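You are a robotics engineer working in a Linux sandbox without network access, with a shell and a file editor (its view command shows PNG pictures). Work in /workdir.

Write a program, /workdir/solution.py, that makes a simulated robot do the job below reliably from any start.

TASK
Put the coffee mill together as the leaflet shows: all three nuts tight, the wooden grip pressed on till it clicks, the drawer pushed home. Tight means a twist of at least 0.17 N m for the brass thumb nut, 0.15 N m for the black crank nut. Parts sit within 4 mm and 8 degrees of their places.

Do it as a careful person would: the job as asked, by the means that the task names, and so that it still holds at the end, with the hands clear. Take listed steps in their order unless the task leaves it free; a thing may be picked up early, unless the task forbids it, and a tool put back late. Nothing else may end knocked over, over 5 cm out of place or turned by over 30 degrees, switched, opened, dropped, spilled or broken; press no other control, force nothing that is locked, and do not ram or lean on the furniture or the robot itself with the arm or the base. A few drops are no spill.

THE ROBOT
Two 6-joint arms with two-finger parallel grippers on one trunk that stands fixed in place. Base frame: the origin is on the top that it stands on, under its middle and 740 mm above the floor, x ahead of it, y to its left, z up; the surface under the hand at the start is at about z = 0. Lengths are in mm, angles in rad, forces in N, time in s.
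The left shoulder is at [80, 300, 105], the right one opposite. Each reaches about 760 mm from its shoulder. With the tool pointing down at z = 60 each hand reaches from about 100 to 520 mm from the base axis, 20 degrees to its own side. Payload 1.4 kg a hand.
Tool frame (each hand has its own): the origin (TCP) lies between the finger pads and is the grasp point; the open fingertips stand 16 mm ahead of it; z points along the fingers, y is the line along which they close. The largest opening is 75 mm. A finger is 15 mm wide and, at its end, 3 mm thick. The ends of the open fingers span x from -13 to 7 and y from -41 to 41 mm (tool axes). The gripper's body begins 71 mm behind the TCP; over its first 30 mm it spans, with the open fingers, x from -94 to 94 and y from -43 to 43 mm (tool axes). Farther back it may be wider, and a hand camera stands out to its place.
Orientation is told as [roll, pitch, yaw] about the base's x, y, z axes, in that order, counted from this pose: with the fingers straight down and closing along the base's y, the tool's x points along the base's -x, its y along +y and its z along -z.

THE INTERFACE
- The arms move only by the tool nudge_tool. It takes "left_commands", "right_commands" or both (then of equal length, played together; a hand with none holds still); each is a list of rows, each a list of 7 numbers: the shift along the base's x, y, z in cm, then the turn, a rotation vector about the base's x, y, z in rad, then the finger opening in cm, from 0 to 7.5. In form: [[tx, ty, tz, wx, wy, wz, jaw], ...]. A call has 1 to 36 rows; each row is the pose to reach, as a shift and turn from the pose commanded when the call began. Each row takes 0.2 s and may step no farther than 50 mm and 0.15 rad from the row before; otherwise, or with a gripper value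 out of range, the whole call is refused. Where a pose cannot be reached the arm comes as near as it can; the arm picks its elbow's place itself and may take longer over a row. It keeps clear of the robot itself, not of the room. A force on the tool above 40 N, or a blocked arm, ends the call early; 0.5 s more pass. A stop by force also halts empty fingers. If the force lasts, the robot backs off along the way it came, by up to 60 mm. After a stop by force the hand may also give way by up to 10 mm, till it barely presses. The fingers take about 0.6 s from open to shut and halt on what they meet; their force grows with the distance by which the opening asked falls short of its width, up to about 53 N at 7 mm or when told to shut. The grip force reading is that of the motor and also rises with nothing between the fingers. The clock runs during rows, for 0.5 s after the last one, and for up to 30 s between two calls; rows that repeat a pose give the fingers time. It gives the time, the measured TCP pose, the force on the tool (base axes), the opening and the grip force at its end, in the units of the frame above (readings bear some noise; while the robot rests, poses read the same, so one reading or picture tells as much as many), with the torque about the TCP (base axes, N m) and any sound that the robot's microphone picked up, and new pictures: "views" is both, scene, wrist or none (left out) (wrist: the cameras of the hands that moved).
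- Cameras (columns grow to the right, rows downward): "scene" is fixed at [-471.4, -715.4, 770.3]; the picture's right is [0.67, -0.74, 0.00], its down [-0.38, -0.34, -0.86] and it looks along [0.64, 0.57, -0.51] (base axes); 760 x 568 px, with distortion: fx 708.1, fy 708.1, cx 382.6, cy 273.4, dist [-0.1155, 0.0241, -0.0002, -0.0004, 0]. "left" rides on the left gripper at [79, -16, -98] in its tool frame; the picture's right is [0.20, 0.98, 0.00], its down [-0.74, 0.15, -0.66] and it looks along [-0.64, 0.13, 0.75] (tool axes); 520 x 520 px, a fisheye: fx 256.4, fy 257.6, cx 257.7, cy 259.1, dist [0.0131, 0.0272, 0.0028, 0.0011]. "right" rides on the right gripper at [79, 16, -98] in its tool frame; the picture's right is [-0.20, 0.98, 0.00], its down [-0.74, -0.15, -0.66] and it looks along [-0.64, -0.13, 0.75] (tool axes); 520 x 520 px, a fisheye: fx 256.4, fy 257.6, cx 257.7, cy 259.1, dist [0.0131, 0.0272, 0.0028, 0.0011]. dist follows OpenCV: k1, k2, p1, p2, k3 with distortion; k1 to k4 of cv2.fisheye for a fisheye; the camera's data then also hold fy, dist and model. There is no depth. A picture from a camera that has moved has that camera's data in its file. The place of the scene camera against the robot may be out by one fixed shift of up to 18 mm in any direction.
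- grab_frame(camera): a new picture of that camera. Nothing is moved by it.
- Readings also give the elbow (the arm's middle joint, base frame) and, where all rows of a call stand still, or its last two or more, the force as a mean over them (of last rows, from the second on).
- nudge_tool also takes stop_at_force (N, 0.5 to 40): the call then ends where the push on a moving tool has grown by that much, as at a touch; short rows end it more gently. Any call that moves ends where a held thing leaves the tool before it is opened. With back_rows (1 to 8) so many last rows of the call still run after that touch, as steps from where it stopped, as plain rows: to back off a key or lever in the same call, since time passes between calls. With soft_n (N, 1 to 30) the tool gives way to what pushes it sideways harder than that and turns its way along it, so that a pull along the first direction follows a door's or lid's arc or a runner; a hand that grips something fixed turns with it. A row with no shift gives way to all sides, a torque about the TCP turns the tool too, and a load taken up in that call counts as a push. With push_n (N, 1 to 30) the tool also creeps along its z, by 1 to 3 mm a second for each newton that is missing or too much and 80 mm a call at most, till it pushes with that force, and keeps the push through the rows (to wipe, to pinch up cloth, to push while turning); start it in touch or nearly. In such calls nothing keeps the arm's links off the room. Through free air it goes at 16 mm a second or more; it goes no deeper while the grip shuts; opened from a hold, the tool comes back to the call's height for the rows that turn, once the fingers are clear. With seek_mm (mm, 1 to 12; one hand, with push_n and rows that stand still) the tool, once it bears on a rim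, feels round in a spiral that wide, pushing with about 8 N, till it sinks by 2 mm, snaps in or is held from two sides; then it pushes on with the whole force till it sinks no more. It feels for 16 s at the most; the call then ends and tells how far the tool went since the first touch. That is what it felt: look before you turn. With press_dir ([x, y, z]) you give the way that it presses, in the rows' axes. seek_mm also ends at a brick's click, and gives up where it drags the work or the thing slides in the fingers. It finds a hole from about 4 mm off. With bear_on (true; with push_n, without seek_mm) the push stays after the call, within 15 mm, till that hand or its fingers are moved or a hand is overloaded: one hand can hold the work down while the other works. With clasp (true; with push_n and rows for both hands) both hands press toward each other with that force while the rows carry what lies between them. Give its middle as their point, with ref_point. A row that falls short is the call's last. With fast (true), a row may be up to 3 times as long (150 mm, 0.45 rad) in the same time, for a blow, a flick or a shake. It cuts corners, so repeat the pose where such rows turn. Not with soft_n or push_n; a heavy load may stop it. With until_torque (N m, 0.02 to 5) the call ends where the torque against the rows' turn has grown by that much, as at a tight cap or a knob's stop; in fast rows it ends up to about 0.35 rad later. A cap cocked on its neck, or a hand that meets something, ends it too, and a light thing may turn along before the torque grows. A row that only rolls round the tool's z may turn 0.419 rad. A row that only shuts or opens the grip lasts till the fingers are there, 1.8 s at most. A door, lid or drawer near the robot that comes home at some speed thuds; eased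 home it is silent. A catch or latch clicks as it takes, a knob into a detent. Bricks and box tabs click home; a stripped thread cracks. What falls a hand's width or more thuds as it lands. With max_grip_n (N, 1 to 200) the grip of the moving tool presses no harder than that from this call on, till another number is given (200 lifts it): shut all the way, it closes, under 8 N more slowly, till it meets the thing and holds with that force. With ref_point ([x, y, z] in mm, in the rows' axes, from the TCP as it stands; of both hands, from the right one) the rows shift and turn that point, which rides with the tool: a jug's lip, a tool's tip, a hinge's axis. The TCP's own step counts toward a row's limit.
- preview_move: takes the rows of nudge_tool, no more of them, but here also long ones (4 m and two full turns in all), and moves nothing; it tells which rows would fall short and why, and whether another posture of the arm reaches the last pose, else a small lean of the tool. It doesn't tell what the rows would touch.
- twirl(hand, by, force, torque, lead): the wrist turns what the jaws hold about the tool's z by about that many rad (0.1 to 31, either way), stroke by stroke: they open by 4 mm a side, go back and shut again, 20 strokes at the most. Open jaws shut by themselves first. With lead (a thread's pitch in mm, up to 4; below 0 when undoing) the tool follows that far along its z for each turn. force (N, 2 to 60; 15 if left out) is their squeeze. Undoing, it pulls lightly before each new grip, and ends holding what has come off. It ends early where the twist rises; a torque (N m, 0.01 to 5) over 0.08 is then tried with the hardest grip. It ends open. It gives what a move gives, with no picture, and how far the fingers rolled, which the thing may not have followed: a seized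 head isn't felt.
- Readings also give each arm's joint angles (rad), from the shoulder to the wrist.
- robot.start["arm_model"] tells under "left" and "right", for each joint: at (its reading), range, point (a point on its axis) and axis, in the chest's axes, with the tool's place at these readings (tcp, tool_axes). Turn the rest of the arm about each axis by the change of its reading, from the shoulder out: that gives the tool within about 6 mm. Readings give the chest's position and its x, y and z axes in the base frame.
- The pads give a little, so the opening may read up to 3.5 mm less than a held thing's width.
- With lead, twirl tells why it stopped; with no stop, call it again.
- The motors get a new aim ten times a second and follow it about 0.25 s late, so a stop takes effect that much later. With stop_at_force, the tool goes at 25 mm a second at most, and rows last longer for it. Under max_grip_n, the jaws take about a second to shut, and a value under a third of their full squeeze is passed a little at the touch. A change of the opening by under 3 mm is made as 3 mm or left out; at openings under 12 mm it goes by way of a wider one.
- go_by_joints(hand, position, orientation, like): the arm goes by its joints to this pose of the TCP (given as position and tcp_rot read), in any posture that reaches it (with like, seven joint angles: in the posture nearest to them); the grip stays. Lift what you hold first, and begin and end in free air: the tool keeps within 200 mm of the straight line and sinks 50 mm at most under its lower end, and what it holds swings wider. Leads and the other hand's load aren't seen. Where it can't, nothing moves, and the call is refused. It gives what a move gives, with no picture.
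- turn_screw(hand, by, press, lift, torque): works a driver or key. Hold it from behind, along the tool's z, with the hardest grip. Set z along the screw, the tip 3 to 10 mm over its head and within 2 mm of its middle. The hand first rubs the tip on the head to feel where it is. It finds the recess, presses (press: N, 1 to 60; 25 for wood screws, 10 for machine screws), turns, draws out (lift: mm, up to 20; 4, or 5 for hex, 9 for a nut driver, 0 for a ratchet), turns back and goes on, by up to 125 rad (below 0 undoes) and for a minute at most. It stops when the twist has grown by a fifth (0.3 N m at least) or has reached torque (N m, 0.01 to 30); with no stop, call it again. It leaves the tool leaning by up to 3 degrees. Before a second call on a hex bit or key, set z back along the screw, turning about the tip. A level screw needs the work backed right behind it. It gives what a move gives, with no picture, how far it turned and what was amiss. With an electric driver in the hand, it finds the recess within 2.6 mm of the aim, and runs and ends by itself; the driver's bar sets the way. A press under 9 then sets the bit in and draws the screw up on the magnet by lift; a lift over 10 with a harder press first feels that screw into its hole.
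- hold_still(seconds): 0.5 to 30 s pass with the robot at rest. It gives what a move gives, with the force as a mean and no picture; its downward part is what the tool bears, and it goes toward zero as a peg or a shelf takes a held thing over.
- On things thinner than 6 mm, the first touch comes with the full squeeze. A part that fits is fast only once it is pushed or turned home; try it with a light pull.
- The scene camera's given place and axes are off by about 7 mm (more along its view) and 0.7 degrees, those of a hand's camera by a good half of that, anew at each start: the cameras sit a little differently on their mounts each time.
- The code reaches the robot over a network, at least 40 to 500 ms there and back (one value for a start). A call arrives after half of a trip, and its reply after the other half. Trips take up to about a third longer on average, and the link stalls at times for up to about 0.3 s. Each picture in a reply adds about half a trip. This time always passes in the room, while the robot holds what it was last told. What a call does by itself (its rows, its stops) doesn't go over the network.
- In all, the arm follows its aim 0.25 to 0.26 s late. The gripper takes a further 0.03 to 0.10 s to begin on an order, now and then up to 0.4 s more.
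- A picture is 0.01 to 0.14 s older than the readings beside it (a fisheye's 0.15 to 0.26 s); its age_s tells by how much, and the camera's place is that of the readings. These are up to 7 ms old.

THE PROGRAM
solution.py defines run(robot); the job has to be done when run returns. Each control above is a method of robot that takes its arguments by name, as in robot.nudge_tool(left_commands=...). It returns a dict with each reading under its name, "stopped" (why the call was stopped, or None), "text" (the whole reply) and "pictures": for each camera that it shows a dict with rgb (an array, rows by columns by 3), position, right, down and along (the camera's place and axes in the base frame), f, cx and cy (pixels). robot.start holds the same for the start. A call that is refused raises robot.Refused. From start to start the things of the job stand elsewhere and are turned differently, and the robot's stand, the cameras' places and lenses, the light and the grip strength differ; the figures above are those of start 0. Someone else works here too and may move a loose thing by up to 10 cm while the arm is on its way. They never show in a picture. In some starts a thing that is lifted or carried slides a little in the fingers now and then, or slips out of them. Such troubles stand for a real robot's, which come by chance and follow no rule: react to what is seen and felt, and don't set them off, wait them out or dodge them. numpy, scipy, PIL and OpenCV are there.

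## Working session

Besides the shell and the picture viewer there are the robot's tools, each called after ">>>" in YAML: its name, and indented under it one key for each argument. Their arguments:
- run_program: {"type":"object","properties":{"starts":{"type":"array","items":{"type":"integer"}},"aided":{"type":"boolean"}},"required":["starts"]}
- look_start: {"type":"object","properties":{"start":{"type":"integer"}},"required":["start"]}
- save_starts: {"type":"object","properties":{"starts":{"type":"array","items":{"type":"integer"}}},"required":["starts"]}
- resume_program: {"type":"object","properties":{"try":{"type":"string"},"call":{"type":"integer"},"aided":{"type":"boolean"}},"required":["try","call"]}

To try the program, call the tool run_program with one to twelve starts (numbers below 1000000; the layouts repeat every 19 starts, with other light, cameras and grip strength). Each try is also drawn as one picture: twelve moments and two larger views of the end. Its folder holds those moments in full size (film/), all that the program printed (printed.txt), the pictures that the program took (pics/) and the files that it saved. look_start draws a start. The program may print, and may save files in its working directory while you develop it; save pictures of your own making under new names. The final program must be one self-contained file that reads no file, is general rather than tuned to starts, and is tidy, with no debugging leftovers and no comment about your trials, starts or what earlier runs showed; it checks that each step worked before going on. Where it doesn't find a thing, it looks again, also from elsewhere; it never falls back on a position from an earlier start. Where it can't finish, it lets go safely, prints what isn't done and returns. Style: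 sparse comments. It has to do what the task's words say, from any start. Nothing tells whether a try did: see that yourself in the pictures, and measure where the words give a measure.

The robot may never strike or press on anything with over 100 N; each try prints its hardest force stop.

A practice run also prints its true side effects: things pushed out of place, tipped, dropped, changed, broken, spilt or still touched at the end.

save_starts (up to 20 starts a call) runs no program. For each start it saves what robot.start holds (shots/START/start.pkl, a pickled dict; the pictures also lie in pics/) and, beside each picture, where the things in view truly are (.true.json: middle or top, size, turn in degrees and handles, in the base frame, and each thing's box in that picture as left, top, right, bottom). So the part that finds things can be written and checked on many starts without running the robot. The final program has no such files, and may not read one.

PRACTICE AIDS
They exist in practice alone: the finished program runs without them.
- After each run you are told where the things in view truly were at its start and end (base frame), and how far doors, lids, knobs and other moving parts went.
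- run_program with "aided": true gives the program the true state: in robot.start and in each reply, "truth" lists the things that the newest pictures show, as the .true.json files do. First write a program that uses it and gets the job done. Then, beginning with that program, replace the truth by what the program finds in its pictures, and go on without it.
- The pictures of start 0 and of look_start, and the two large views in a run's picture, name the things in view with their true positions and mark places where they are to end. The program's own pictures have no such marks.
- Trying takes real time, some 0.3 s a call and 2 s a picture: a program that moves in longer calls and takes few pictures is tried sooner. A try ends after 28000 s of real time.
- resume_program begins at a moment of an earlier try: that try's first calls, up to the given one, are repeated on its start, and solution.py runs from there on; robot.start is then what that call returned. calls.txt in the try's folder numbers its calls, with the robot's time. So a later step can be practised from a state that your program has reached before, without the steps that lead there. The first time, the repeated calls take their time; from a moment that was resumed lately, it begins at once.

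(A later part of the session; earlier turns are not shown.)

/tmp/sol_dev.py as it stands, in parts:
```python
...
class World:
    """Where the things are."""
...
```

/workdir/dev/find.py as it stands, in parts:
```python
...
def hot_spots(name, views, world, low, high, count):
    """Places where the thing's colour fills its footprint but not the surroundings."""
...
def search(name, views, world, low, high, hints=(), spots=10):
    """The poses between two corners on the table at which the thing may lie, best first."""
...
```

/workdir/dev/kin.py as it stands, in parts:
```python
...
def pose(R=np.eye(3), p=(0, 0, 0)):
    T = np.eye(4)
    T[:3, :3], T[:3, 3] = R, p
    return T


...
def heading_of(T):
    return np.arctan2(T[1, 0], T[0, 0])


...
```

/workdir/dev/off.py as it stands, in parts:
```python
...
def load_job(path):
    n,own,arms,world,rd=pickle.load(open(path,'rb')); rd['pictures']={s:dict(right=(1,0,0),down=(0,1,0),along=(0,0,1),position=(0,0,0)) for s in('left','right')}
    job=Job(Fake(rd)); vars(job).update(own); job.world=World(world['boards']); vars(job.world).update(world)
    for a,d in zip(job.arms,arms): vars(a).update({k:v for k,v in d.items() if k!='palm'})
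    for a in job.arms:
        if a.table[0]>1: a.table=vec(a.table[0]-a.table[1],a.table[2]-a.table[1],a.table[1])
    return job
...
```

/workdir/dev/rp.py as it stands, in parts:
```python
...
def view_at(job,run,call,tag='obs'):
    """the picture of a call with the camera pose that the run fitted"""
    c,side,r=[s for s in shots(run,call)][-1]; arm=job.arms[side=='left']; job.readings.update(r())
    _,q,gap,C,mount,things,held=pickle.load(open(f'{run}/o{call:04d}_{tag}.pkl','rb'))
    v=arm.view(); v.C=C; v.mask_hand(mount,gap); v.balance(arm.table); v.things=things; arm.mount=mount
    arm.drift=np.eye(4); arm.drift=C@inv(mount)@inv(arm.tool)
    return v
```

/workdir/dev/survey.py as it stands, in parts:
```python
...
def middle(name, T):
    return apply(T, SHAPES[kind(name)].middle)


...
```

View /tmp/a.png

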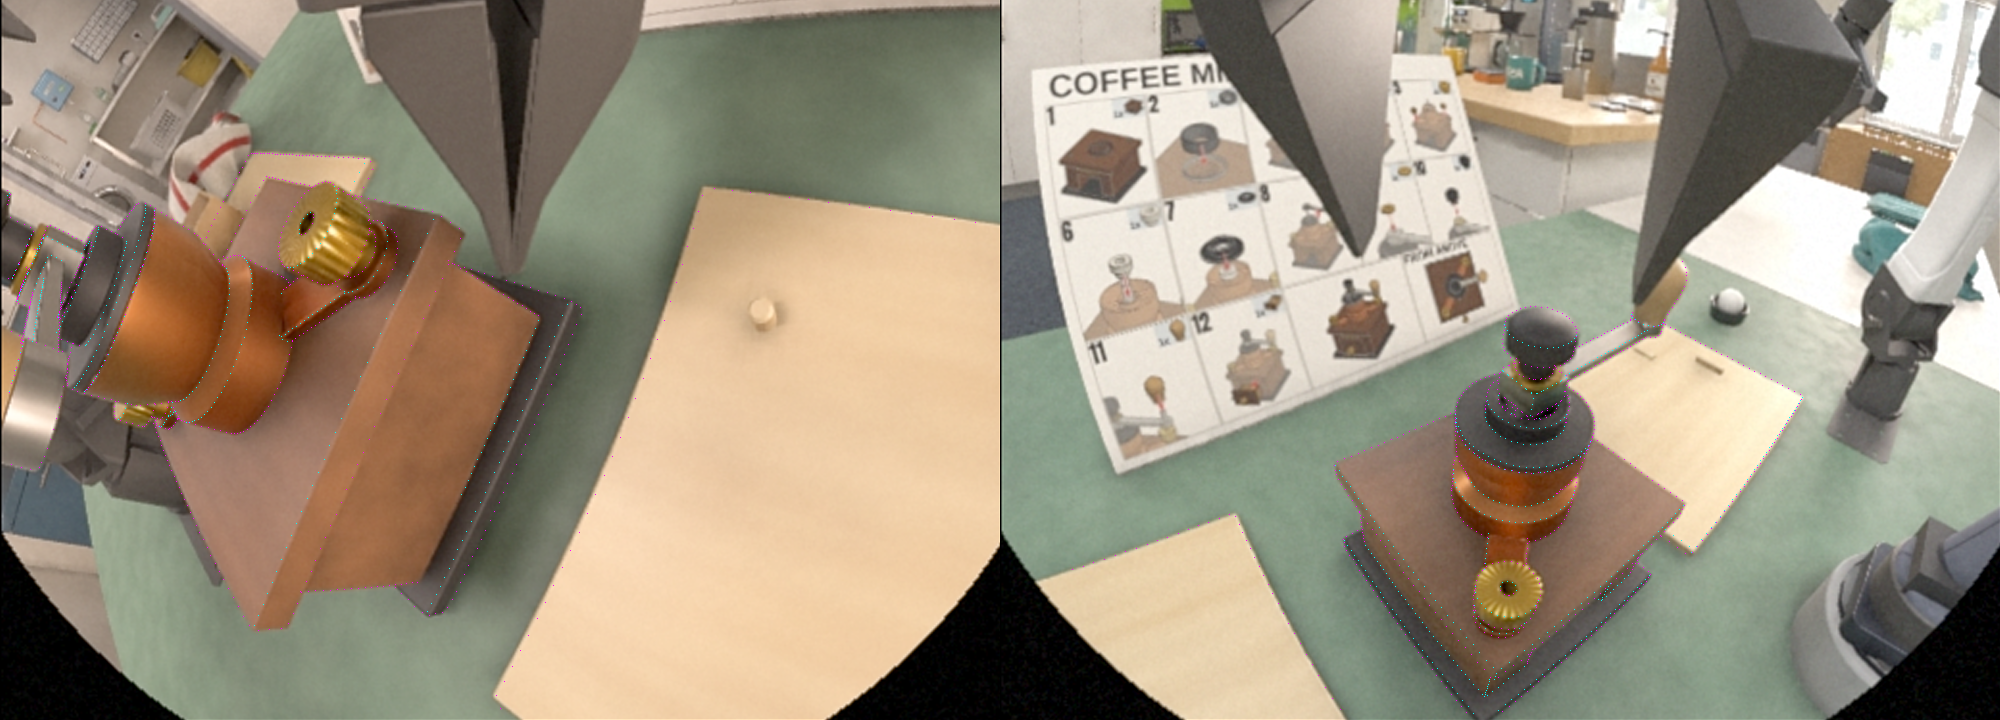

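```bash
cd /workdir/dev; cat find.py world.py
```

```text
# Colour against the table's as (light, red, blue): the mean, then the lower triangle of its spread.
MATERIALS = dict(
    table=(-0.06, 0.00, 0.00, 0.25, 0.000, 0.030, 0.003, 0.010, 0.020),
    board=(0.27, 0.325, -0.08, 0.19, -0.014, 0.020, 0.024, -0.014, 0.025),
    beech=(-0.27, 0.44, -0.22, 0.30, -0.037, 0.036, 0.058, -0.058, 0.056),
    maple=(0.09, 0.41, -0.23, 0.20, -0.014, 0.020, 0.035, -0.020, 0.028),
    walnut=(-0.50, 0.53, -0.11, 0.27, -0.021, 0.040, 0.062, -0.047, 0.041),
    copper=(-0.85, 0.82, -0.58, 0.46, -0.153, 0.093, 0.141, -0.059, 0.139),
    brass=(-0.13, 0.43, -0.74, 0.36, -0.075, 0.041, 0.230, -0.115, 0.114),
    black=(-0.80, 0.22, 0.15, 0.28, -0.005, 0.028, 0.012, -0.017, 0.032),
    steel=(-0.30, 0.26, 0.04, 0.33, -0.028, 0.045, 0.061, -0.070, 0.039),
    white=(0.36, 0.22, 0.12, 0.29, -0.011, 0.024, 0.020, -0.015, 0.024))

# Materials, the tilts at which it can rest, and its symmetry about z (degrees).
LOOKS = dict(
    body=(['walnut'], [0], 90), leaflet=(['white'], [0], 360), dish=(['black', 'white'], [0], 0),
    hopper=(['copper'], [0], 180), drawer=(['beech', 'maple', 'walnut'], [0], 360), cover=(['black'], [0, 180], 0),
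    spindle=(['steel', 'black', 'white'], [0, 97], 0), ring=(['steel', 'black', 'white'], [0, 180, 22], 0), crank=(['steel', 'white'], [0], 360),
    nut=(['brass'], [0, 180, 90, 54], 0), washer=(['brass'], [0], 0), cap=(['black'], [0, 180, 96, 60], 0),
    bush=(['white'], [0, 180, 90, 63], 0), grip=(['maple'], [0, 78, 54], 0))

Found = namedtuple('Found', 'pose merit edge colour')


def material_map(view, names):
    if view.materials is None:
        c = np.float32(view.colour).transpose(2, 0, 1)
        odds = []
        for light, red, blue, a, b, d, e, f, g in MATERIALS.values():
            u = (c[2] - light) / a
            v = (c[0] - red - b * u) / d
            w = (c[1] - blue - e * u - f * v) / g
            odds.append(np.float32(1 / (a * d * g)) / (1 + (u * u + v * v + w * w) / 5) ** 4)
        view.materials = dict(zip(MATERIALS, np.uint8(odds * (250 / (sum(odds) + 0.5)) + 0.5)))
    return sum(view.materials[name] for name in names)


def share(views, names, P):
    """How much of these materials the views see at the points; what the mill hides is left out."""
    total, weight = np.zeros((2, *P.shape[:-1]))
    for view in views:
        L = apply(inv(view.C), P)
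        uv, far = view.lens.project(L), np.linalg.norm(L, axis=-1)
        w = view.sees(uv, far) * (200 / far) ** 3
        total += w * sample(material_map(view, names), uv) / 250
        weight += w if 'walnut' in names else w * (1 - 0.8 * sample(material_map(view, ['walnut']), uv) / 250)
    return total / (weight + 0.02)


@lru_cache(None)
def probes(name):
    """Points within the thing, and points just beside it."""
    shape = SHAPES[name]
    gap = 3 + shape.radius / 20
    P = np.random.default_rng(1).uniform(shape.low - 2 * gap, np.minimum(shape.high, [300, 300, 110]) + 2 * gap, (60000, 3))
    off = np.min([Obstacles([item]).distances(P)[0] for item in BULK[name]], 0)
    within = shape.inside(P) & (P[:, 2] < 110)
    return P[within][:90], P[(off > gap) & (off < 2 * gap)][:130]


def rests(name):
    """The ways it can lie on a level top, its middle above the origin."""
    shape, (_, tilts, period) = SHAPES[name], LOOKS[name]
    for tilt in tilts:
        span = period if tilt in (0, 180) else 360
        for yaw in np.arange(0, max(span, 1), np.clip(420 / shape.radius, 4, 24)):
            R = rz(np.radians(yaw)) @ ry(np.radians(tilt))
            yield (tilt, yaw // 90), pose(R, [*-(R @ shape.middle)[:2], -(shape.corners @ R[2]).min()])


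def rest_of(name, T):
    return min(LOOKS[name][1], key=lambda tilt: abs(tilt - np.degrees(tilt_of(T))))


def best_views(views, point, count):
    near = [(np.linalg.norm(point - v.C[:3, 3]), k) for k, v in enumerate(views)]
    return [views[k] for far, k in sorted(near) if views[k].sees(views[k].pixels(point), far - 10)
            and not any(shape.hides(apply(inv(views[k].C @ U), [point]), inv(U)[:3, 3])[0] for shape, U in views[k].screens)][:count]


def colour_fit(name, views, T):
    within, beside = (share(views, LOOKS[name][0], apply(T, P)).mean() for P in probes(name))
    return within - 0.5 * beside


def allowance(name, views, T):
    """What is added to the edge score of a long steel part, whose edges hardly show against the table."""
    return 0.3 * max(colour_fit(name, views, T) - 0.4, 0) if name in ('spindle', 'crank') else 0


def refine(name, T, views, prior, reaches=(5, 3, 2)):
    shape = SHAPES[name]
    about, inward = apply(T, shape.middle), [inv(view.C) for view in views]
    f = fit([(view, shape) for view in views], lambda x: [Ci @ moved(T, x, about) for Ci in inward], prior, reaches=reaches)
    T = moved(T, f.x, about)
    colour = colour_fit(name, views, T)
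    edge = (f.score * f.seen).sum() / (f.seen.sum() + 10) + allowance(name, views, T)
    odd = np.sum((f.x / prior)[2:5] ** 2)
    return Found(T, (edge - 0.2) * np.sqrt(f.seen.sum()) * np.sqrt(max(colour, 0.01)) * np.exp(-odd / 60), edge, colour)


def columns(low, high, step):
    return np.stack(np.meshgrid(np.arange(low[0], high[0], step), np.arange(low[1], high[1], step), [0.0], indexing='ij'), -1)[:, :, 0]


def hot_spots(name, views, world, low, high, count):
    """Places where the thing's colour fills its footprint but not the surroundings."""
    radius, (within, beside) = SHAPES[name].radius, probes(name)
    cell = max(radius / 14, 4)
    grid = columns(low, high, cell)
    grid[..., 2] = world.support(grid) + within[:, 2].mean()
    colour, heat = share(views, LOOKS[name][0], grid).astype(np.float32), 0
    bins = (np.arange(-int(radius / cell) - 4, int(radius / cell) + 6) - 0.5) * cell
    for _, T in rests(name):
        inner, outer = (np.histogram2d(*apply(T, P)[:, :2].T, bins)[0] for P in (within, beside))
        outer *= inner == 0
        kernel = cv2.GaussianBlur(inner / inner.sum() - outer / outer.sum(), (3, 3), 0.5)
        heat = np.maximum(heat, cv2.filter2D(colour, -1, kernel, borderType=cv2.BORDER_REPLICATE))
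    taken = world.taken(name)
    heat *= np.array([taken.distances(row).min(0) for row in grid]) > within[:, :2].std(0).min()
    heat *= (grid[..., 2] < TOP) | ('walnut' not in LOOKS[name][0])
    spots, least = [], 0.2 * heat.max()
    while len(spots) < count and heat.max() > least:
        spots.append(grid.reshape(-1, 3)[heat.argmax()])
        heat[np.linalg.norm((grid - spots[-1])[..., :2], axis=2) < 0.8 * radius] = 0
    return spots


def guesses_at(name, views, world, centre):
    """Resting poses near a spot, rated by colour: the best of each tilt and heading."""
    shape, (within, beside) = SHAPES[name], probes(name)
    cell = float(np.clip(shape.radius / 14, 2.5, 10))
    play = int(shape.radius * 0.3 / cell + 3)
    half, rise = play + int((1.1 * shape.radius + 7) / cell + 1), max(cell, 4)
    floor = columns(centre - half * cell, centre + (half + 0.5) * cell, cell)
    base = TOP * (world.support(centre) == TOP)
    heights = np.arange(0, min(shape.high[2], 110) + 30, rise)
    volume = share(views, LOOKS[name][0], floor[:, :, None] + (base + heights[:, None]) * UP)
    at = np.argwhere(np.ones((2 * play + 1,) * 2)) + half - play
    ground, best = world.support(floor[at[:, 0], at[:, 1]]), {}
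    for group, T in rests(name):
        score = 0
        for P, sign in ((apply(T, within), 1), (apply(T, beside), -0.8)):
            P = P[P[:, 2] > 0]
            i = np.clip(at[:, None] + np.rint(P[:, :2] / cell).astype(int), 0, 2 * half)
            k = np.clip(np.rint((ground[:, None] - base + P[:, 2]) / rise).astype(int), 0, len(heights) - 1)
            score = score + sign * volume[i[..., 0], i[..., 1], k].mean(1)
        k = score.argmax()
        if score[k] > best.get(group, (-1,))[0]:
            best[group] = score[k], shifted(T, floor[tuple(at[k])] + ground[k] * UP)
    return sorted(best.values(), key=lambda guess: -guess[0] - 0.25 * (abs(guess[1][2, 2]) > 0.99))


def search(name, views, world, low, high, hints=(), spots=10):
    """The poses between two corners on the table at which the thing may lie, best first."""
    shape, found = SHAPES[name], []

    def tried(T, near):
        if not near:
            return 0
        close = np.linalg.norm(near[0].C[:3, 3] - T[:3, 3]) < 14 * shape.radius
        reaches = (13, 9, 6, 4, 2) if close and shape.radius > 20 else (9, 6, 4, 2) if close else (6, 4, 2)
        f = refine(name, T, near[:5], world.leeway(name, T), reaches)
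        if np.mean(world.taken(name).distances(apply(f.pose, probes(name)[0])).min(0) < -1) > 0.15:
            return 0
        found.append(f)
        return f.edge

    for T in hints:
        tried(T, best_views(views, apply(T, shape.middle), 5))
    for centre in hot_spots(name, views, world, low, high, spots):
        near = best_views(views, centre, 8)
        guesses = guesses_at(name, near, world, centre) if near else []
        best = 0
        for k, (score, T) in enumerate(guesses[:16]):
            if score > 0.1 and (k < 4 or best > 0.25):
                best = max(best, tried(T, near))
        if best > 0.5:
            break
    best = max(found, key=lambda f: f.merit, default=None)
    if best and best.edge < 0.55 and world.leeway(name, best.pose)[3] > 0.1:
        centre = apply(best.pose, shape.middle)
        for way in np.arange(6) * np.pi / 3:
            tried(moved(best.pose, np.r_[UP, 0.12 * rz(way)[:, 0]], centre), best_views(views, centre, 5))
    return sorted(found, key=lambda f: -f.merit)


def find_leaflet(views, world):
    """It stands beyond the boards, where the table's colour gives way to its white."""
    mid, cell = (world.boards[0][:3, 3] + world.boards[1][:3, 3]) / 2, 6.0
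    grid = columns(mid + [60, -420, 0], mid + [420, 420, 0], cell)
    votes = (0.5 - share(views, ['table', 'board'], grid)).astype(np.float32)
    around, best = columns([-40 * cell] * 2, [40.5 * cell] * 2, cell), []
    for yaw in np.arange(-2.3, -0.8, 0.04):
        x, y, _ = np.moveaxis(around @ rz(yaw), -1, 0)
        under, about = (np.abs(x) < 210) & (np.abs(y - 20) < 20), (np.abs(x) < 240) & (np.abs(y) < 40)
        score = cv2.filter2D(votes, -1, (2.0 * under - about).astype(np.float32) / about.sum(), borderType=cv2.BORDER_CONSTANT)
        best.append((score.max(), *grid.reshape(-1, 3)[score.argmax(), :2], yaw))
    score, *place = max(best)
    T = flat(*place) @ pose(p=(0, 96.5, 0))
    return refine('leaflet', T, best_views(views, apply(T, (0, -96, 20)), 10), vec(8, 8, 0.5, 0.003, 0.003, 0.04), (8, 5, 3))


def face_studs(T, views):
    """Of the mill's two ways to stand square, the one whose studs the views show."""
    def rating(U):
        f = fit([(view, SHAPES['body']) for view in views], lambda x: [inv(view.C) @ moved(U, x) for view in views],
                [1, 1, 0.5, 0.003, 0.003, 0.01], reaches=(3, 2))
        return (f.score - 0.3) @ f.seen

    return max((T, T @ pose(rz(np.pi / 2))), key=rating)


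def facing(T, eye):
    return unit(apply(inv(T), eye) - [0, -57, 22])[1] * -1


def shows_opening(T, view):
    """Whether the mill's side at -y has the drawer's opening; None if the view cannot tell."""
    middle, sides = ([(x, -57.2, z) for x in xs for z in (15, 19, 23)] for xs in ((-14, -7, 0, 7, 14), (-48, -40, 40, 48)))
    uv = [view.pixels(apply(T, P)) for P in (middle, sides)]
    if facing(T, view.C[:3, 3]) < 0.3 or not all(view.sees(a).all() for a in uv):
        return None
    inner, outer = (np.median(sample(np.float32(view.colour[..., 0]), a)) for a in uv)
    #D note('opening', inner, outer)
    return None if outer < 0.3 or 0.06 < outer - inner < 0.13 else bool(outer - inner > 0.1)
class World:
    """Where the things are."""

    def __init__(self, boards):
        self.boards = sorted(boards, key=lambda T: T[1, 3])
        self.things, self.fitted, self.perched = {}, {}, set()
        self.home, self.bases = None, BASES
        self.cup = self.boards[1] @ pose(p=(5, -50, BOARD))

    def region(self):
        return (40, self.boards[0][1, 3] - 330), (540, self.boards[1][1, 3] + 230)

    def holders(self, name):
        return dict(spindle=[self.cup], washer=[self.boards[0] @ pose(p=(85, 0, 16))]).get(name, [])

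    def without(self, name):
        other = World(self.boards)
        other.things, other.home = {n: T for n, T in self.things.items() if n != name}, self.home
        return other

    def fixed(self):
        """The table and the boards come first."""
        return [block(-400, 1000, -900, 900, -60, 0), *(item for T in self.boards for item in placed(BULK['board'], T)),
                post(60, 0, 100), (pose(ry(-0.336), (-88, 0, 340)), vec(32, 32, 280), -1), *placed(BULK['pegs'], self.boards[0]),
                *placed(BULK['cup'], self.boards[1] @ pose(p=(5, -50, 0))), *self.bases]

    def bulk(self, *without):
        return [item for name, T in self.things.items() if name not in without for item in placed(BULK[kind(name)], T)]

    def taken(self, name):
        bases = [post(75, 0, 200, *shoulder(side)[:2]) for side in ('left', 'right')]
        cup = [] if name == 'spindle' else placed(BULK['cup'], self.boards[1] @ pose(p=(5, -50, 0)))
        return Obstacles(self.bulk(name) + bases + cup + [post(70, 0, 300, 0, 0)])

    def support(self, P):
        height = np.zeros(P.shape[:-1])
        for T in self.boards:
            height[(np.abs(apply(inv(T), P)[..., :2]) < [124, 104]).all(-1)] = BOARD
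        if self.home is not None:
            height[(np.abs(apply(inv(self.things['body']), P)[..., :2]) < 62).all(-1)] = TOP
        return np.where((np.abs(apply(inv(self.boards[0]), P)[..., :2] - [85, 0]) < [5, 12]).all(-1), 16, height)

    def leeway(self, name, T):
        """How far a thing found near T may be off it; it may lean where the ground under it is uneven."""
        under = self.support(apply(T, SHAPES[name].corners))
        if name == 'crank' or T[2, 3] > TOP + 3 or np.ptp(under) > 0 and name not in ('body', 'leaflet', 'washer'):
            return vec(5, 5, 3, 0.15, 0.15, 0.15)
        return vec(5, 5, 0.8, 0.03, 0.03, 0.15) * (1 if SHAPES[name].radius < 70 else vec(3, 3, 1, 0.2, 0.2, 1))

    def grounded(self, name, T):
        """T, lifted out of the ground if it is sunk in a little."""
        corners = apply(T, SHAPES[kind(name)].corners)
        sunk = self.support(corners) - corners[:, 2]
        return shifted(T, UP * sunk[sunk < 3.5].max(initial=0))

    def set_down(self, name, T):
        """Notes where a loose thing lies; a round one gets its y axis level."""
        if not LOOKS[kind(name)][2]:
            T = pose(rz(np.arctan2(T[1, 2], T[0, 2])) @ ry(tilt_of(T)), T[:3, 3])
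        self.things[name] = self.grounded(name, T)

    def put_mill(self, T):
        self.things['body'] = T
        for name, seat in self.fitted.items():
            self.things[name] = T @ seat

    def mark_fitted(self, name, T):
        self.fitted[name], self.things[name] = inv(self.things['body']) @ T, T

    def turn_crank(self, angle, keep=0.0):
        """Notes a turn of the crank, and keeps only a share of its lean and shift off the spindle."""
        seat = self.fitted['crank']
        level = pose(rz(heading_of(seat)) @ ry(0.02), UP * SEATS['crank'].height)
        step = pose(rz(angle)) @ moved(level, keep * change(level, seat)) @ inv(seat)
        for name in {'crank', 'grip'} & set(self.fitted):
            self.mark_fitted(name, self.things['body'] @ step @ self.fitted[name])

    def update(self, poses):
        self.put_mill(poses['body'])
        for name, T in poses.items():
            if name in self.fitted:
                self.mark_fitted(name, T)
            else:
                self.things[name] = T

    def shows(self, name):
        return dict(ring='hopper', bush='cover', washer='cap').get(name) not in self.fitted
```

```bash
cd /workdir/dev; cat plan.py handle.py; cat t49.py t44.py
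```

```text
Grasp = namedtuple('Grasp', 'pose width cost tilt')
Plan = namedtuple('Plan', 'arm grasp pick place cost')

# Where a part is taken: the point between the pads, its width there, and the headings of the hand (degrees).
HOLDS = dict(
    ring=[((0, 0, 11), 43.4, [0])], spindle=[((0, 0, 68), 9.8, [0]), ((0, 0, 80), 9.8, [0])],
    hopper=[((0, 0, 47), 60.4, range(0, 180, 15))], nut=[((0, 0, 14), 24.3, [0])], bush=[((0, 0, 14), 23.9, [0])],
    cover=[((0, 0, 10.5), 35.4, [0])], washer=[((0, 0, 2.9), 21.5, [0])], cap=[((0, 0, 15.3), 28, [0])],
    grip=[((0, 0, 24), 28.8, [0])], crank=[((0, 0, 8), 20, [0, 180]), ((0, 0, 10), 20, [0, 180])],
    drawer=[((0, 16, 26), 55.4, [90, 270]), ((0, 22, 26), 55.4, [90, 270]), ((0, -1.45, 39), 11.3, [0, 180])])
HOLDS_UPSIDE_DOWN = dict(
    HOLDS, nut=[((0, 0, 9.5), 24.3, [0])], bush=[((0, 0, 8.3), 23.9, [0])], cap=[((0, 0, 14.5), 28, [0])],
    ring=[((0, 0, 7), 43.4, [0])], cover=[((0, 0, 2), 60.8, [0])], hopper=[((0, 0, 10), 59.5, [0])])
OFF_THE_GROUND = Grasp(pose(hand_frame(0, 0), (0, 0, 17.3)), 21.5, 9, 0)


@lru_cache(None)
def grasps(name, tilts=range(-50, 51, 10), depths=(4, 8, 11)):
    found, own = [OFF_THE_GROUND] * (name == 'washer'), Obstacles(BULK[name])
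    for tilt in tilts:
        for point, width, headings in (HOLDS_UPSIDE_DOWN if abs(tilt) > 110 else HOLDS)[name]:
            for heading in headings:
                R = hand_frame(np.radians(heading), np.radians(tilt))
                for depth in depths:
                    across = depth / 7 if abs(tilt) > 110 else np.clip(-1 + depth * tilt / 150, -1.5, 2)
                    G = pose(R, point - R @ vec(across, 0, depth))
                    if own.clearance(carry(G, hand_balls(opened(width)))) > -1:
                        found.append(Grasp(G, width, min(abs(tilt) / 40, 1.8) ** 2 + (depth / 11) ** 2, tilt))
    return sorted(found, key=lambda g: g.cost)


def rough_grasps(name, start):
    """Holds across a part's middle from any side: good enough to lift it out of a tight place."""
    shape, found = SHAPES[name], []
    for yaw in np.arange(12) * np.pi / 6:
        for tilt in (0, 0.45, -0.45):
            R = start[:3, :3].T @ hand_frame(yaw, tilt)
            across = (shape.corners - shape.middle) @ R[:, 1]
            point = shape.middle + R[:, 1] * (across.max() + across.min()) / 2
            found += [Grasp(pose(R, point - depth * R[:, 2]), np.ptp(across), np.ptp(across) / 4, None) for depth in (8, 11)]
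    return sorted((g for g in found if g.width < 62), key=lambda g: g.cost)


def opened(width, room=7):
    return min(width + min(2 * room, width), 75)


def strain(arm, T, gaps, obstacles, least=1.0):
    """A cost for having the hand at T, or None where it cannot be."""
    q = arm.solve(T)
    if margin(q) < 0.05 or any(np.abs(q - barred).max() < 0.13 for barred in arm.barred):
        return None
    balls = np.vstack([hand_balls(gap, arm.palm) for gap in gaps])
    balls[:, 3] += arm.caution * (balls[:, 2] < -30)
    clear = obstacles.clearance(carry(T, balls), least + 11)
    own = arm.body_clearance(q, balls, obstacles) if clear > least else 0
    if own < 8:
        return None
    tight = 0.5 * np.exp((least - clear) / 2.5) + 2 * np.exp((8 - own) / 6) + np.exp((0.05 - margin(q)) / 0.08)
    return tight + 0.08 * q[5] ** 2 + 0.1 * q[4] ** 2


def total(costs):
    """The sum of costs that are worked out one by one; None as soon as one is."""
    result = 0
    for cost in costs:
        if cost is None:
            return None
        result += cost
    return result


def backed(T, by):
    return T @ pose(p=(0, 0, -by))


def turned(T, angle, centre):
    return moved(T, vec(0, 0, 0, 0, 0, angle), centre)


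def cheapest(options, cost):
    rated = [(c, k) for k, c in enumerate(map(cost, options)) if c is not None]
    return (min(rated)[0], options[min(rated)[1]]) if rated else (None, None)


def spun(name, T, G, step=10):
    """T @ G for all turns about its z that leave the part as it is."""
    return [T @ pose(rz(turn)) @ G for turn in np.radians(np.arange(0, 360, LOOKS[name][2] or step))]


def pick_cost(arm, T, width, obstacles):
    if T[2, 2] > -0.55 or abs(T[2, 1]) > 0.25:
        return None
    gap, far = opened(width), np.linalg.norm(T[:2, 3] - shoulder(arm.side)[:2])
    stages = [(T, [gap, width], 1.0), (backed(T, 18), [gap], 2), (backed(T, 40), [gap], 4), (shifted(T, 45 * UP), [width], 3)]
    cost = total(strain(arm, U, gaps, obstacles, least) for U, gaps, least in stages)
    if cost:
        sight = np.linspace(apply(backed(T, 40), arm.mount[:3, 3]), apply(T, (0, 0, -5)), 14)
        return cost + 20 * T[2, 1] ** 2 + (max(far - 380, 0) / 130) ** 2 + 3 * (obstacles.distances(sight).min() < 3)


def best_pick(arm, name, start, grasp, obstacles):
    if start is None:
        return 0, None
    return cheapest(spun(name, start, grasp.pose), lambda T: pick_cost(arm, T, grasp.width, obstacles))


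def place_cost(arm, T, width, obstacles, way):
    """`way` leads from the part's seat out into free air."""
    gap = opened(width, 4)
    stages = [(T, [width, gap], 0.6), (shifted(T, way), [width], 3), (shifted(T, way / 2), [width], 1.5),
              (shifted(T, 30 * UP), [gap], 1.5)]
    return total(strain(arm, U, gaps, obstacles, least) for U, gaps, least in stages)


def span(arm, T, centre, width, obstacles, limit=-3.4):
    """How far toward the limit the hand can turn from T about the upright through a point."""
    angles = np.linspace(0, limit, int(abs(limit) / 0.2) + 2)
    for angle, further in zip(angles, angles[1:]):
        if strain(arm, turned(T, further, centre), [width, opened(width)], obstacles, 2) is None:
            return abs(angle)
    return abs(limit)


def plan_carry(arms, name, start, choices, ends, cost, obstacles):
    """The cheapest way to take a part from its start (None: from anywhere) to one of ends(grasp), or None."""
    best = None
    for grasp in choices:
        for arm in arms:
            if best and grasp.cost > best.cost - 0.6:
                return best
            pick, at = best_pick(arm, name, start, grasp, obstacles)
            if pick is None or best and grasp.cost + pick > best.cost - 0.3:
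                continue
            place, to = cheapest(ends(grasp), lambda T: cost(arm, T, grasp))
            if place is not None and (best is None or grasp.cost + pick + place < best.cost):
                best = Plan(arm, grasp, at, to, grasp.cost + pick + place)
    return best


def plan_strokes(arms, name, seat, obstacles):
    """The hold on a nut from which the hand can turn it farthest clockwise: a plan whose cost is that angle."""
    best = Plan(None, None, None, None, 0)
    for grasp in grasps(name, range(10, 50, 5), (8,)):
        for arm in arms:
            poses = spun(name, seat, grasp.pose)
            free = [total(strain(arm, shifted(T, UP * up), [grasp.width, opened(grasp.width)], obstacles, 2) for up in (0, 7))
                    is not None for T in poses]
            for k, T in enumerate(poses):
                steps = next((n for n in range(19) if not free[k - n]), 19) - 1
                if np.radians(10 * steps) > best.cost * 1.1 and place_cost(arm, T, opened(grasp.width), obstacles, 35 * UP):
                    best = Plan(arm, grasp, None, T, np.radians(10 * steps))
    return best


def set_on(name, T, grasp, spot):
    """The hand's pose T, shifted so that the held part stands on the spot."""
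    part = T @ inv(grasp)
    return shifted(T, spot - [*apply(part, SHAPES[name].middle)[:2], apply(part, SHAPES[name].corners)[:, 2].min()])


def look_poses(arm, point, obstacles, far=165.0, tilts=(0, 15, 30, 45), angles=(8, 24)):
    """Joint readings from which the hand's camera sees a point clear of the fingers, easiest first."""
    found = []
    outward = np.arctan2(*(point - shoulder(arm.side))[1::-1])
    for reach in (far, far + 40, far + 90):
        for tilt in tilts:
            for swing in (0, -30, 30, -60, 60, -95, 95):
                for angle in angles:
                    R = hand_frame(outward + np.radians(swing), np.radians(tilt))
                    T = pose(R, point - R @ (arm.mount[:3, 3] + reach * ry(-np.radians(angle))[:, 2]))
                    cost, eye = strain(arm, T, [75], obstacles, 14), apply(T, arm.mount[:3, 3])
                    if cost is not None:
                        hidden = obstacles.distances(np.linspace(point + unit(eye - point) * 25, eye, 16)).min() < 6
                        found.append((cost + (reach - far) / 60 + (tilt + angle - tilts[1] - angles[0]) ** 2 / 2500 + 3 * hidden, arm.solve(T), eye))
    return sorted(found, key=lambda f: f[0])
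SIDE_TILT = dict(cap=96)
TOUCH = np.zeros(3)


class Handler(Lookout):
    """Takes things up, stands them up and passes them from one hand to the other by way of the table."""

    def go(self, arm, T, **free):
        arm.travel(arm.solve(T), self.airspace(arm), look=True)
        return self.observe(arm, search=bool(arm.held), **free)

    def go_to_mill(self, arm, T, **free):
        score = self.go(arm, T, boards=False, **free).score
        #D note('at mill', score['body'])
        if score['body'] is not None and score['body'] < 0.15:
            raise Trouble('the mill is no longer where it was seen')
        return score

    def pick(self, name, plan):
        arm, world, width, sort = self.use(plan.arm), self.world, plan.grasp.width, kind(name)
        was = world.things[name]
        leeway = {name: np.minimum(world.leeway(sort, was) / 2, [3, 3, 2, 0.04, 0.04, 0.1])}
        world.perched.discard(name)
        arm.jaw = min(width + 36, 75)
        view, score = self.go(arm, backed(plan.pick, 40), **leeway)
        if score[name] is not None and score[name] < 0.35:
            guesses = [shifted(was, rz(2.4 * k)[:, 0] * 3.5 * k ** 0.5) for k in range(16)]
            world.things[name] = best_guess([view], sort, guesses, leeway[name])[1]
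            view, score = self.observe(arm, **leeway)
        if score[name] is not None and score[name] < 0.27:
            raise Trouble(f'the {LABELS[sort]} is no longer where it was seen')

        def target():
            T = shifted(plan.pick, middle(name, world.things[name]) - middle(name, was))
            if LOOKS[sort][2]:
                T = world.grounded(name, world.things[name]) @ inv(was) @ plan.pick
            return shifted(T, UP * (-1.3 if plan.grasp is OFF_THE_GROUND else 0.7))

        T, arm.jaw = target(), opened(width)
        arm.line(backed(T, 18))
        if arm.slide(T, 4, look=sort == 'washer', stop_at_force=14) and apart(arm.tool, T)[0] > 5:
            raise arm.bump(f'the fingers met something on their way to the {LABELS[sort]}')
        if sort == 'washer':
            self.observe(arm, **leeway)
            arm.settle(target(), 1.1)
        else:
            arm.settle(T, 2.0, 2)
        arm.set_jaw(0, 60, look=True)
        #D note('gripped', name, arm.gap, width, change(T, arm.tool))
        if not (width - 4.5 if plan.grasp.tilt is not None else 2) < arm.gap < width + 2.5:
            raise Trouble(f'the {LABELS[sort]} was missed')
        if LOOKS[sort][2] == 360 and plan.grasp.tilt is not None:
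            held = world.things[name] @ plan.grasp.pose
            square = np.cross(held[:3, 1], arm.tool[:3, 1])
            world.things[name] = moved(world.things[name], np.r_[0, 0, 0, square], apply(arm.tool, PADS))
        self.observe(arm, **leeway)
        part = min(spun(sort, world.things.pop(name), np.eye(4), 2), key=lambda U: apart(U @ plan.grasp.pose, arm.tool)[1])
        grasp = inv(part) @ arm.tool
        arm.hold(name, grasp @ pose(p=(0, apply(inv(grasp), plan.grasp.pose[:3, 3])[1], 0)))
        #D note('in hand', change(inv(plan.grasp.pose), inv(arm.grasp)), apply(inv(arm.tool) @ part, plan.grasp.pose[:3, 3])[1])
        arm.line(shifted(arm.tool, UP * max(45, self.way_out(arm))), 8)
        return arm

    def way_out(self, arm):
        """How far the held part has to rise to be off the spindle or a stud."""
        sort, (x, y, z) = kind(arm.held), apply(inv(self.world.things['body']), arm.part[:3, 3])
        on_axis = sort in ('spindle', 'hopper', 'bush', 'cover', 'crank') and np.hypot(x, y) < 15
        return SEATS[sort].height + SEATS[sort].way + 14 - z if on_axis else 0

    def put_down(self, arm, T, spot):
        name = arm.held
        self.go(arm, shifted(T, 45 * UP))
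        T = set_on(kind(name), T, arm.grasp, spot)
        arm.line(shifted(T, 8 * UP), 8)
        arm.slide(shifted(T, -0.7 * UP), 2, push=TOUCH, stop_at_force=13)
        #D note('put down', name, change(T, arm.tool), np.degrees(tilt_of(arm.part)))
        if arm.tool[2, 3] > T[2, 3] + 9:
            raise arm.bump(f'something lies where the {LABELS[kind(name)]} was to be put down')
        self.world.set_down(name, arm.part)
        arm.release(5)
        arm.line(shifted(arm.tool, 45 * UP), 8)

    def spots(self, name, near):
        """Level, open places on the boards and between them, the best first."""
        world, radius = self.world, min(SHAPES[kind(name)].radius, 40)
        grid = columns((150, world.boards[0][1, 3] - 90), (430, world.boards[1][1, 3] + 90), 15).reshape(-1, 3)
        grid[:, 2] = world.support(grid)
        around = grid[:, None] + (radius + 14) * np.array([rz(a)[:, 0] for a in np.arange(8) * np.pi / 4])
        grid = grid[np.ptp(world.support(around), axis=1) == 0]
        room = Obstacles(self.scene(name)).distances(grid + 12 * UP, slice(3, None)).min(0) - radius
        tall = Obstacles(world.bulk(name)).distances(grid + 70 * UP).min(0)
        cost = np.linalg.norm(grid - near, axis=1) / 200 + (55 / np.maximum(room, 1)) ** 2 + (90 / np.maximum(tall, 1)) ** 2
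        found = []
        for k in np.argsort(cost):
            if room[k] > 18 and all(np.linalg.norm(grid[k] - spot) > 55 for spot in found):
                found.append(grid[k])
        return found[:14]

    def stands(self, name, near):
        """Places where a part can stand upright and be taken again."""
        return [T[:3, 3] for T in self.world.holders(name)] or self.spots(name, near)

    def has_room(self, name, T):
        """Whether a part can lie at T, on level ground and clear of other things."""
        balls = carry(T, load_balls(kind(name)))
        return np.ptp(self.world.support(balls[:, :3])) == 0 and Obstacles(self.scene(name)[3:]).clearance(balls) > 14

    def plan_shift(self, name, start, rest, spot, endings):
        """A carry that leaves the part on the spot, resting at a tilt (degrees), handy for the next hand if it can."""
        sort, obstacles = kind(name), Obstacles(self.scene(name))
        righting = [(arm, grasp) for arm in self.arms for grasp in grasps(sort, (-50, 50), (11,))]

        def ends(grasp):
            level = grasp.tilt - np.sign(grasp.tilt) * rest
            tilts = {np.sign(level) * max(abs(level) - lean, 0) for lean in ((0, 7, 14) if abs(level) > 30 else (0,))}
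            return [set_on(sort, pose(hand_frame(yaw, np.radians(tilt))), grasp.pose, spot)
                    for tilt in tilts if -52 < tilt < 56 for yaw in np.arange(18) * np.pi / 9]

        def cost(arm, T, grasp):
            place, part = place_cost(arm, T, grasp.width, obstacles, 45 * UP), T @ inv(grasp.pose)
            if place and (LOOKS[sort][2] or rest > 30):
                picks = (best_pick(a, sort, part, g, obstacles)[0] for a, g, *_ in (endings if LOOKS[sort][2] else righting))
                place = self.has_room(name, part) and place + min([*filter(None, picks), 8])
            return place + ((np.degrees(tilt_of(part)) - rest) / 12) ** 2 if place else None

        choices = grasps(sort, range(-40, 51, 10) if LOOKS[sort][2] else range(-175, 180, 5), (8, 11))
        return plan_carry(self.arms, sort, start, choices, ends, cost, obstacles)

    def plan_lift_out(self, name, start, spot):
        sort, obstacles = kind(name), Obstacles(self.scene(name))

        def ends(grasp):
            return [set_on(sort, pose(rz(yaw)) @ start @ grasp.pose, grasp.pose, spot) for yaw in np.arange(12) * np.pi / 6]

        def cost(arm, T, grasp):
            return place_cost(arm, T, grasp.width, obstacles, 45 * UP) if self.has_room(name, T @ inv(grasp.pose)) else None

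        return plan_carry(self.arms, sort, start, rough_grasps(sort, start), ends, cost, obstacles)

    def shift(self, name, endings):
        """Carries a part one stage nearer to standing where it can be taken for one of the endings."""
        sort, start, obstacles = kind(name), self.world.things[name], Obstacles(self.scene(name))
        tilt, here = np.degrees(tilt_of(start)), middle(name, start)
        far = vec(330, here[1] / 2, 0)
        spots = self.stands(name, here)
        open_ground = [spot for spot in self.spots(name, far) if np.linalg.norm(spot - here) > 35]

        def handy(spot):
            stands = [flat(*spot[:2], yaw, spot[2]) for yaw in np.radians(np.arange(0, LOOKS[sort][2] or 1, 45))]
            return any(best_pick(arm, sort, T, grasp, obstacles)[0] for arm, grasp, *_ in endings for T in stands)

        def plans():
            if tilt < 125:
                yield from ((self.plan_shift(name, start, 0, spot, endings), spot) for spot in spots if handy(spot))
            if 30 < tilt < 125:
                yield from ((self.plan_shift(name, start, 0, spot, endings), spot) for spot in spots + self.stands(name, far)[:4] if not handy(spot))
            for rest in [SIDE_TILT.get(sort, 90), tilt] if tilt > 125 else [tilt]:
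                found = [(self.plan_shift(name, start, rest, spot, endings), spot) for spot in open_ground[:5]]
                yield from sorted((f for f in found if f[0]), key=lambda f: f[0].cost)
            yield from ((self.plan_lift_out(name, start, spot), spot) for spot in open_ground[:4])

        for plan, spot in plans():
            if plan:
                #D note('shift', name, tilt, '->', plan.arm.side, spot, plan.grasp.tilt, plan.cost, np.degrees(np.arccos(-plan.pick[2, 2])), np.degrees(np.arccos(-plan.place[2, 2])), np.degrees(tilt_of(plan.place @ inv(plan.grasp.pose))))
                return self.put_down(self.pick(name, plan), plan.place, spot)
        raise Trouble(f'the {LABELS[sort]} lies where it cannot be taken')

    def fetch(self, name, planner):
        """Takes a part up as planner(start) plans, once it lies so that there is such a plan."""
        for _ in range(7):
            plan = planner(self.locate(name))
            if plan:
                #D note('plan', name, plan.arm.side, plan.cost, np.degrees(np.arccos(-plan.pick[2, 2])), np.degrees(np.arccos(-plan.place[2, 2])), plan.grasp.pose[:3, 3])
                self.pick(name, plan)
                return plan
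            endings = filter(None, (planner(None, [arm], [grasp]) for arm in self.arms for grasp in grasps(kind(name))))
            endings = sorted(endings, key=lambda plan: plan.cost)
            if not endings:
                raise Trouble(f'no hand can bring the {LABELS[kind(name)]} to its place')
            self.shift(name, [plan for plan in endings[:8] if plan.cost < endings[0].cost + 4])
        raise Trouble(f'the {LABELS[kind(name)]} could not be stood up')

    def lay_aside(self, arm):
        """Puts down whatever the hand holds."""
        name, tilt = arm.held, np.degrees(tilt_of(pose(arm.grasp[:3, :3] @ DOWN)))
        sort, obstacles = kind(name), Obstacles(self.scene())
        self.use(arm)
        for spot in (spot + drop * UP for drop in (0, 3, 7) for spot in self.stands(name, arm.tool[:3, 3] * [1, 1, 0])):
            upright = [set_on(sort, pose(rz(yaw)) @ arm.grasp, arm.grasp, spot) for yaw in np.arange(18) * np.pi / 9]
            plain = [set_on(sort, pose(hand_frame(yaw, lean)), arm.grasp, spot) for yaw in np.arange(18) * np.pi / 9 for lean in (0.2, 0.6)]
            for ends in (upright, plain)[:1 + (tilt > 35)]:
                ends = [T for T in ends if self.world.holders(name) or self.has_room(name, T @ inv(arm.grasp))]
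                _, T = cheapest(ends, lambda T: place_cost(arm, T, arm.gap, obstacles, 45 * UP))
                if T is not None:
                    return self.put_down(arm, T, spot)
        raise Trouble(f'there is no place to put the {LABELS[sort]} down')
"""replay observe at the mill: t49 RUN step.. ; prints mean scores"""
from rp import *
import io,contextlib
for r in sys.argv[1].split(','):
  run='../runs/'+r; L=open(run+'/log.txt').read().splitlines()
  S={c:(side,rd) for c,side,rd in shots(run)}
  marks=[(int(l[1:l.index(']')]),int(l.split()[2])) for l in L if '=====' in l]+[(10**6,99)]
  for (a,k),(b,_) in zip(marks,marks[1:]):
    if str(k) not in sys.argv[2].split(','): continue
    calls=sorted({int(l[1:l.index(']')]) for l in L if a<int(l[1:l.index(']')] if l[0]=='[' else 0)<=b and ('  at [' in l or 'at mill' in l)})[:int(sys.argv[3])]
    for call in calls:
        if not os.path.exists(f'{run}/o{call:04d}_obs.pkl'): continue
        job=load_job(glob.glob(run+'/state_*step%d.pkl'%k)[0]); w=job.world
        side,q,gap,C,mount,things,held=pickle.load(open(f'{run}/o{call:04d}_obs.pkl','rb'))
        if not held: continue
        arm=job.arms[side=='left']; job.readings.update(S[call][1]()); arm.fresh=True; arm.mount=mount
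        w.put_mill(things['body']); w.things.pop(held,None)
        arm.drift=np.eye(4); arm.held=held; arm.anchor=arm.grasp=inv(things[held])@C@inv(mount); arm.drift=C@inv(mount)@inv(arm.tool)
        o0=job.offset(arm); t=time.time(); s=job.observe(arm,False).score
        tr=[l for l in L if l.startswith('[%d]    at '%call)]
        print(r[-3:],call,held,'was',o0,'now',job.offset(arm),' '.join('%s:%d'%(n[:3],100*v) for n,v in s.items() if v),'| old',[l for l in L if l.startswith('[%d] obs'%call)][0].split('bod:')[-1][:2],'%.1fs'%(time.time()-t))
"""dry planning from a checkpoint: t44 RUN step name"""
from t22 import *
job=load_job(sorted(glob.glob(f'../runs/{sys.argv[1]}/state_*step{sys.argv[2]}.pkl'))[0]); name=sys.argv[3]
if len(sys.argv)>4: job.world.put_mill(shifted(job.world.things['body'],vec(*map(float,sys.argv[4:6]),0)))
if name=='drawer':
    job.push=lambda arm,T,out,far,*a:print('  mill pushed',arm.side,-out*far,np.degrees(np.arccos(-T[2,2]))) or 0; job.locate_mill=job.back_off=lambda *a:0; t=time.time()
    for slack in (2.5,2,1):
        if job.drawer_has_room(job.world.things['body'],slack) or not job.make_room(): break
    print(change(job.world.home,job.world.things['body']),time.time()-t)
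print(dry(job,name))
```

```bash
cd /workdir/dev; cat > t50.py <<'EOF'
from rp import *
run='../runs/048_start161'
job=load_job(glob.glob(run+'/state_0661_trouble.pkl')[0]); w=job.world
views=[view_at(job,run,c) for c in (657,659,661)]
for v in views: v.screens=[]
centre=middle('body',w.things['body']); print(w.things['body'][:3,3],np.degrees(heading_of(w.things['body'])))
t=time.time(); found=search('body',views,World(w.boards),centre-160,centre+160); print(time.time()-t)
for f in found[:6]: print(f.pose[:3,3],np.degrees(heading_of(f.pose)),f.merit,f.edge,f.colour)
print(hot_spots('body',views,World(w.boards),centre-160,centre+160,10))
EOF
./py t50.py; grep -c . ../runs/048_start161/log.txt; grep "true\|truth" ../runs/048_start161/log.txt | tail -2 | cut -c1-300
```

```text
[209.31 114.38   0.  ] -86.21512205757692
1.6704165935516357
[208.43 112.11  -0.85] -1.427321720111765 2.238364795862608 0.3083118022495969 0.36027347311052127
[208.46 112.05  -0.84] -1.4781044262830447 1.6729255192975707 0.27223634984152256 0.37144650949659436
[167.01 112.48  -0.31] 89.10529219929884 -1.0792346686523413 0.14212055559066042 0.24856178074852117
[208.72 130.54  -0.55] -0.4864318096816226 -1.1088833508199356 0.1485394430347886 0.33535197783975135
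[246.59 111.12  -0.08] -0.9920289161187948 -1.9346293405396646 0.11431393244910804 0.2793391545358359
[array([215.63, 113.14,  39.44]), array([291.23, 158.5 ,  39.44]), array([155.15,  52.66,  39.44]), array([185.39, 196.3 ,  39.44]), array([117.35, 135.82,  39.44])]
588
[547]    true [([209.00 122.00 177.00] [165.00 189.00] -90.00 0) ([206.00 80.00 164.00] [150.00 179.00] -94.00 0)]
[553]    true [([209.00 121.00 177.00] [165.00 189.00] -100.00 0) ([204.00 80.00 164.00] [149.00 179.00] -96.00 0)]
```

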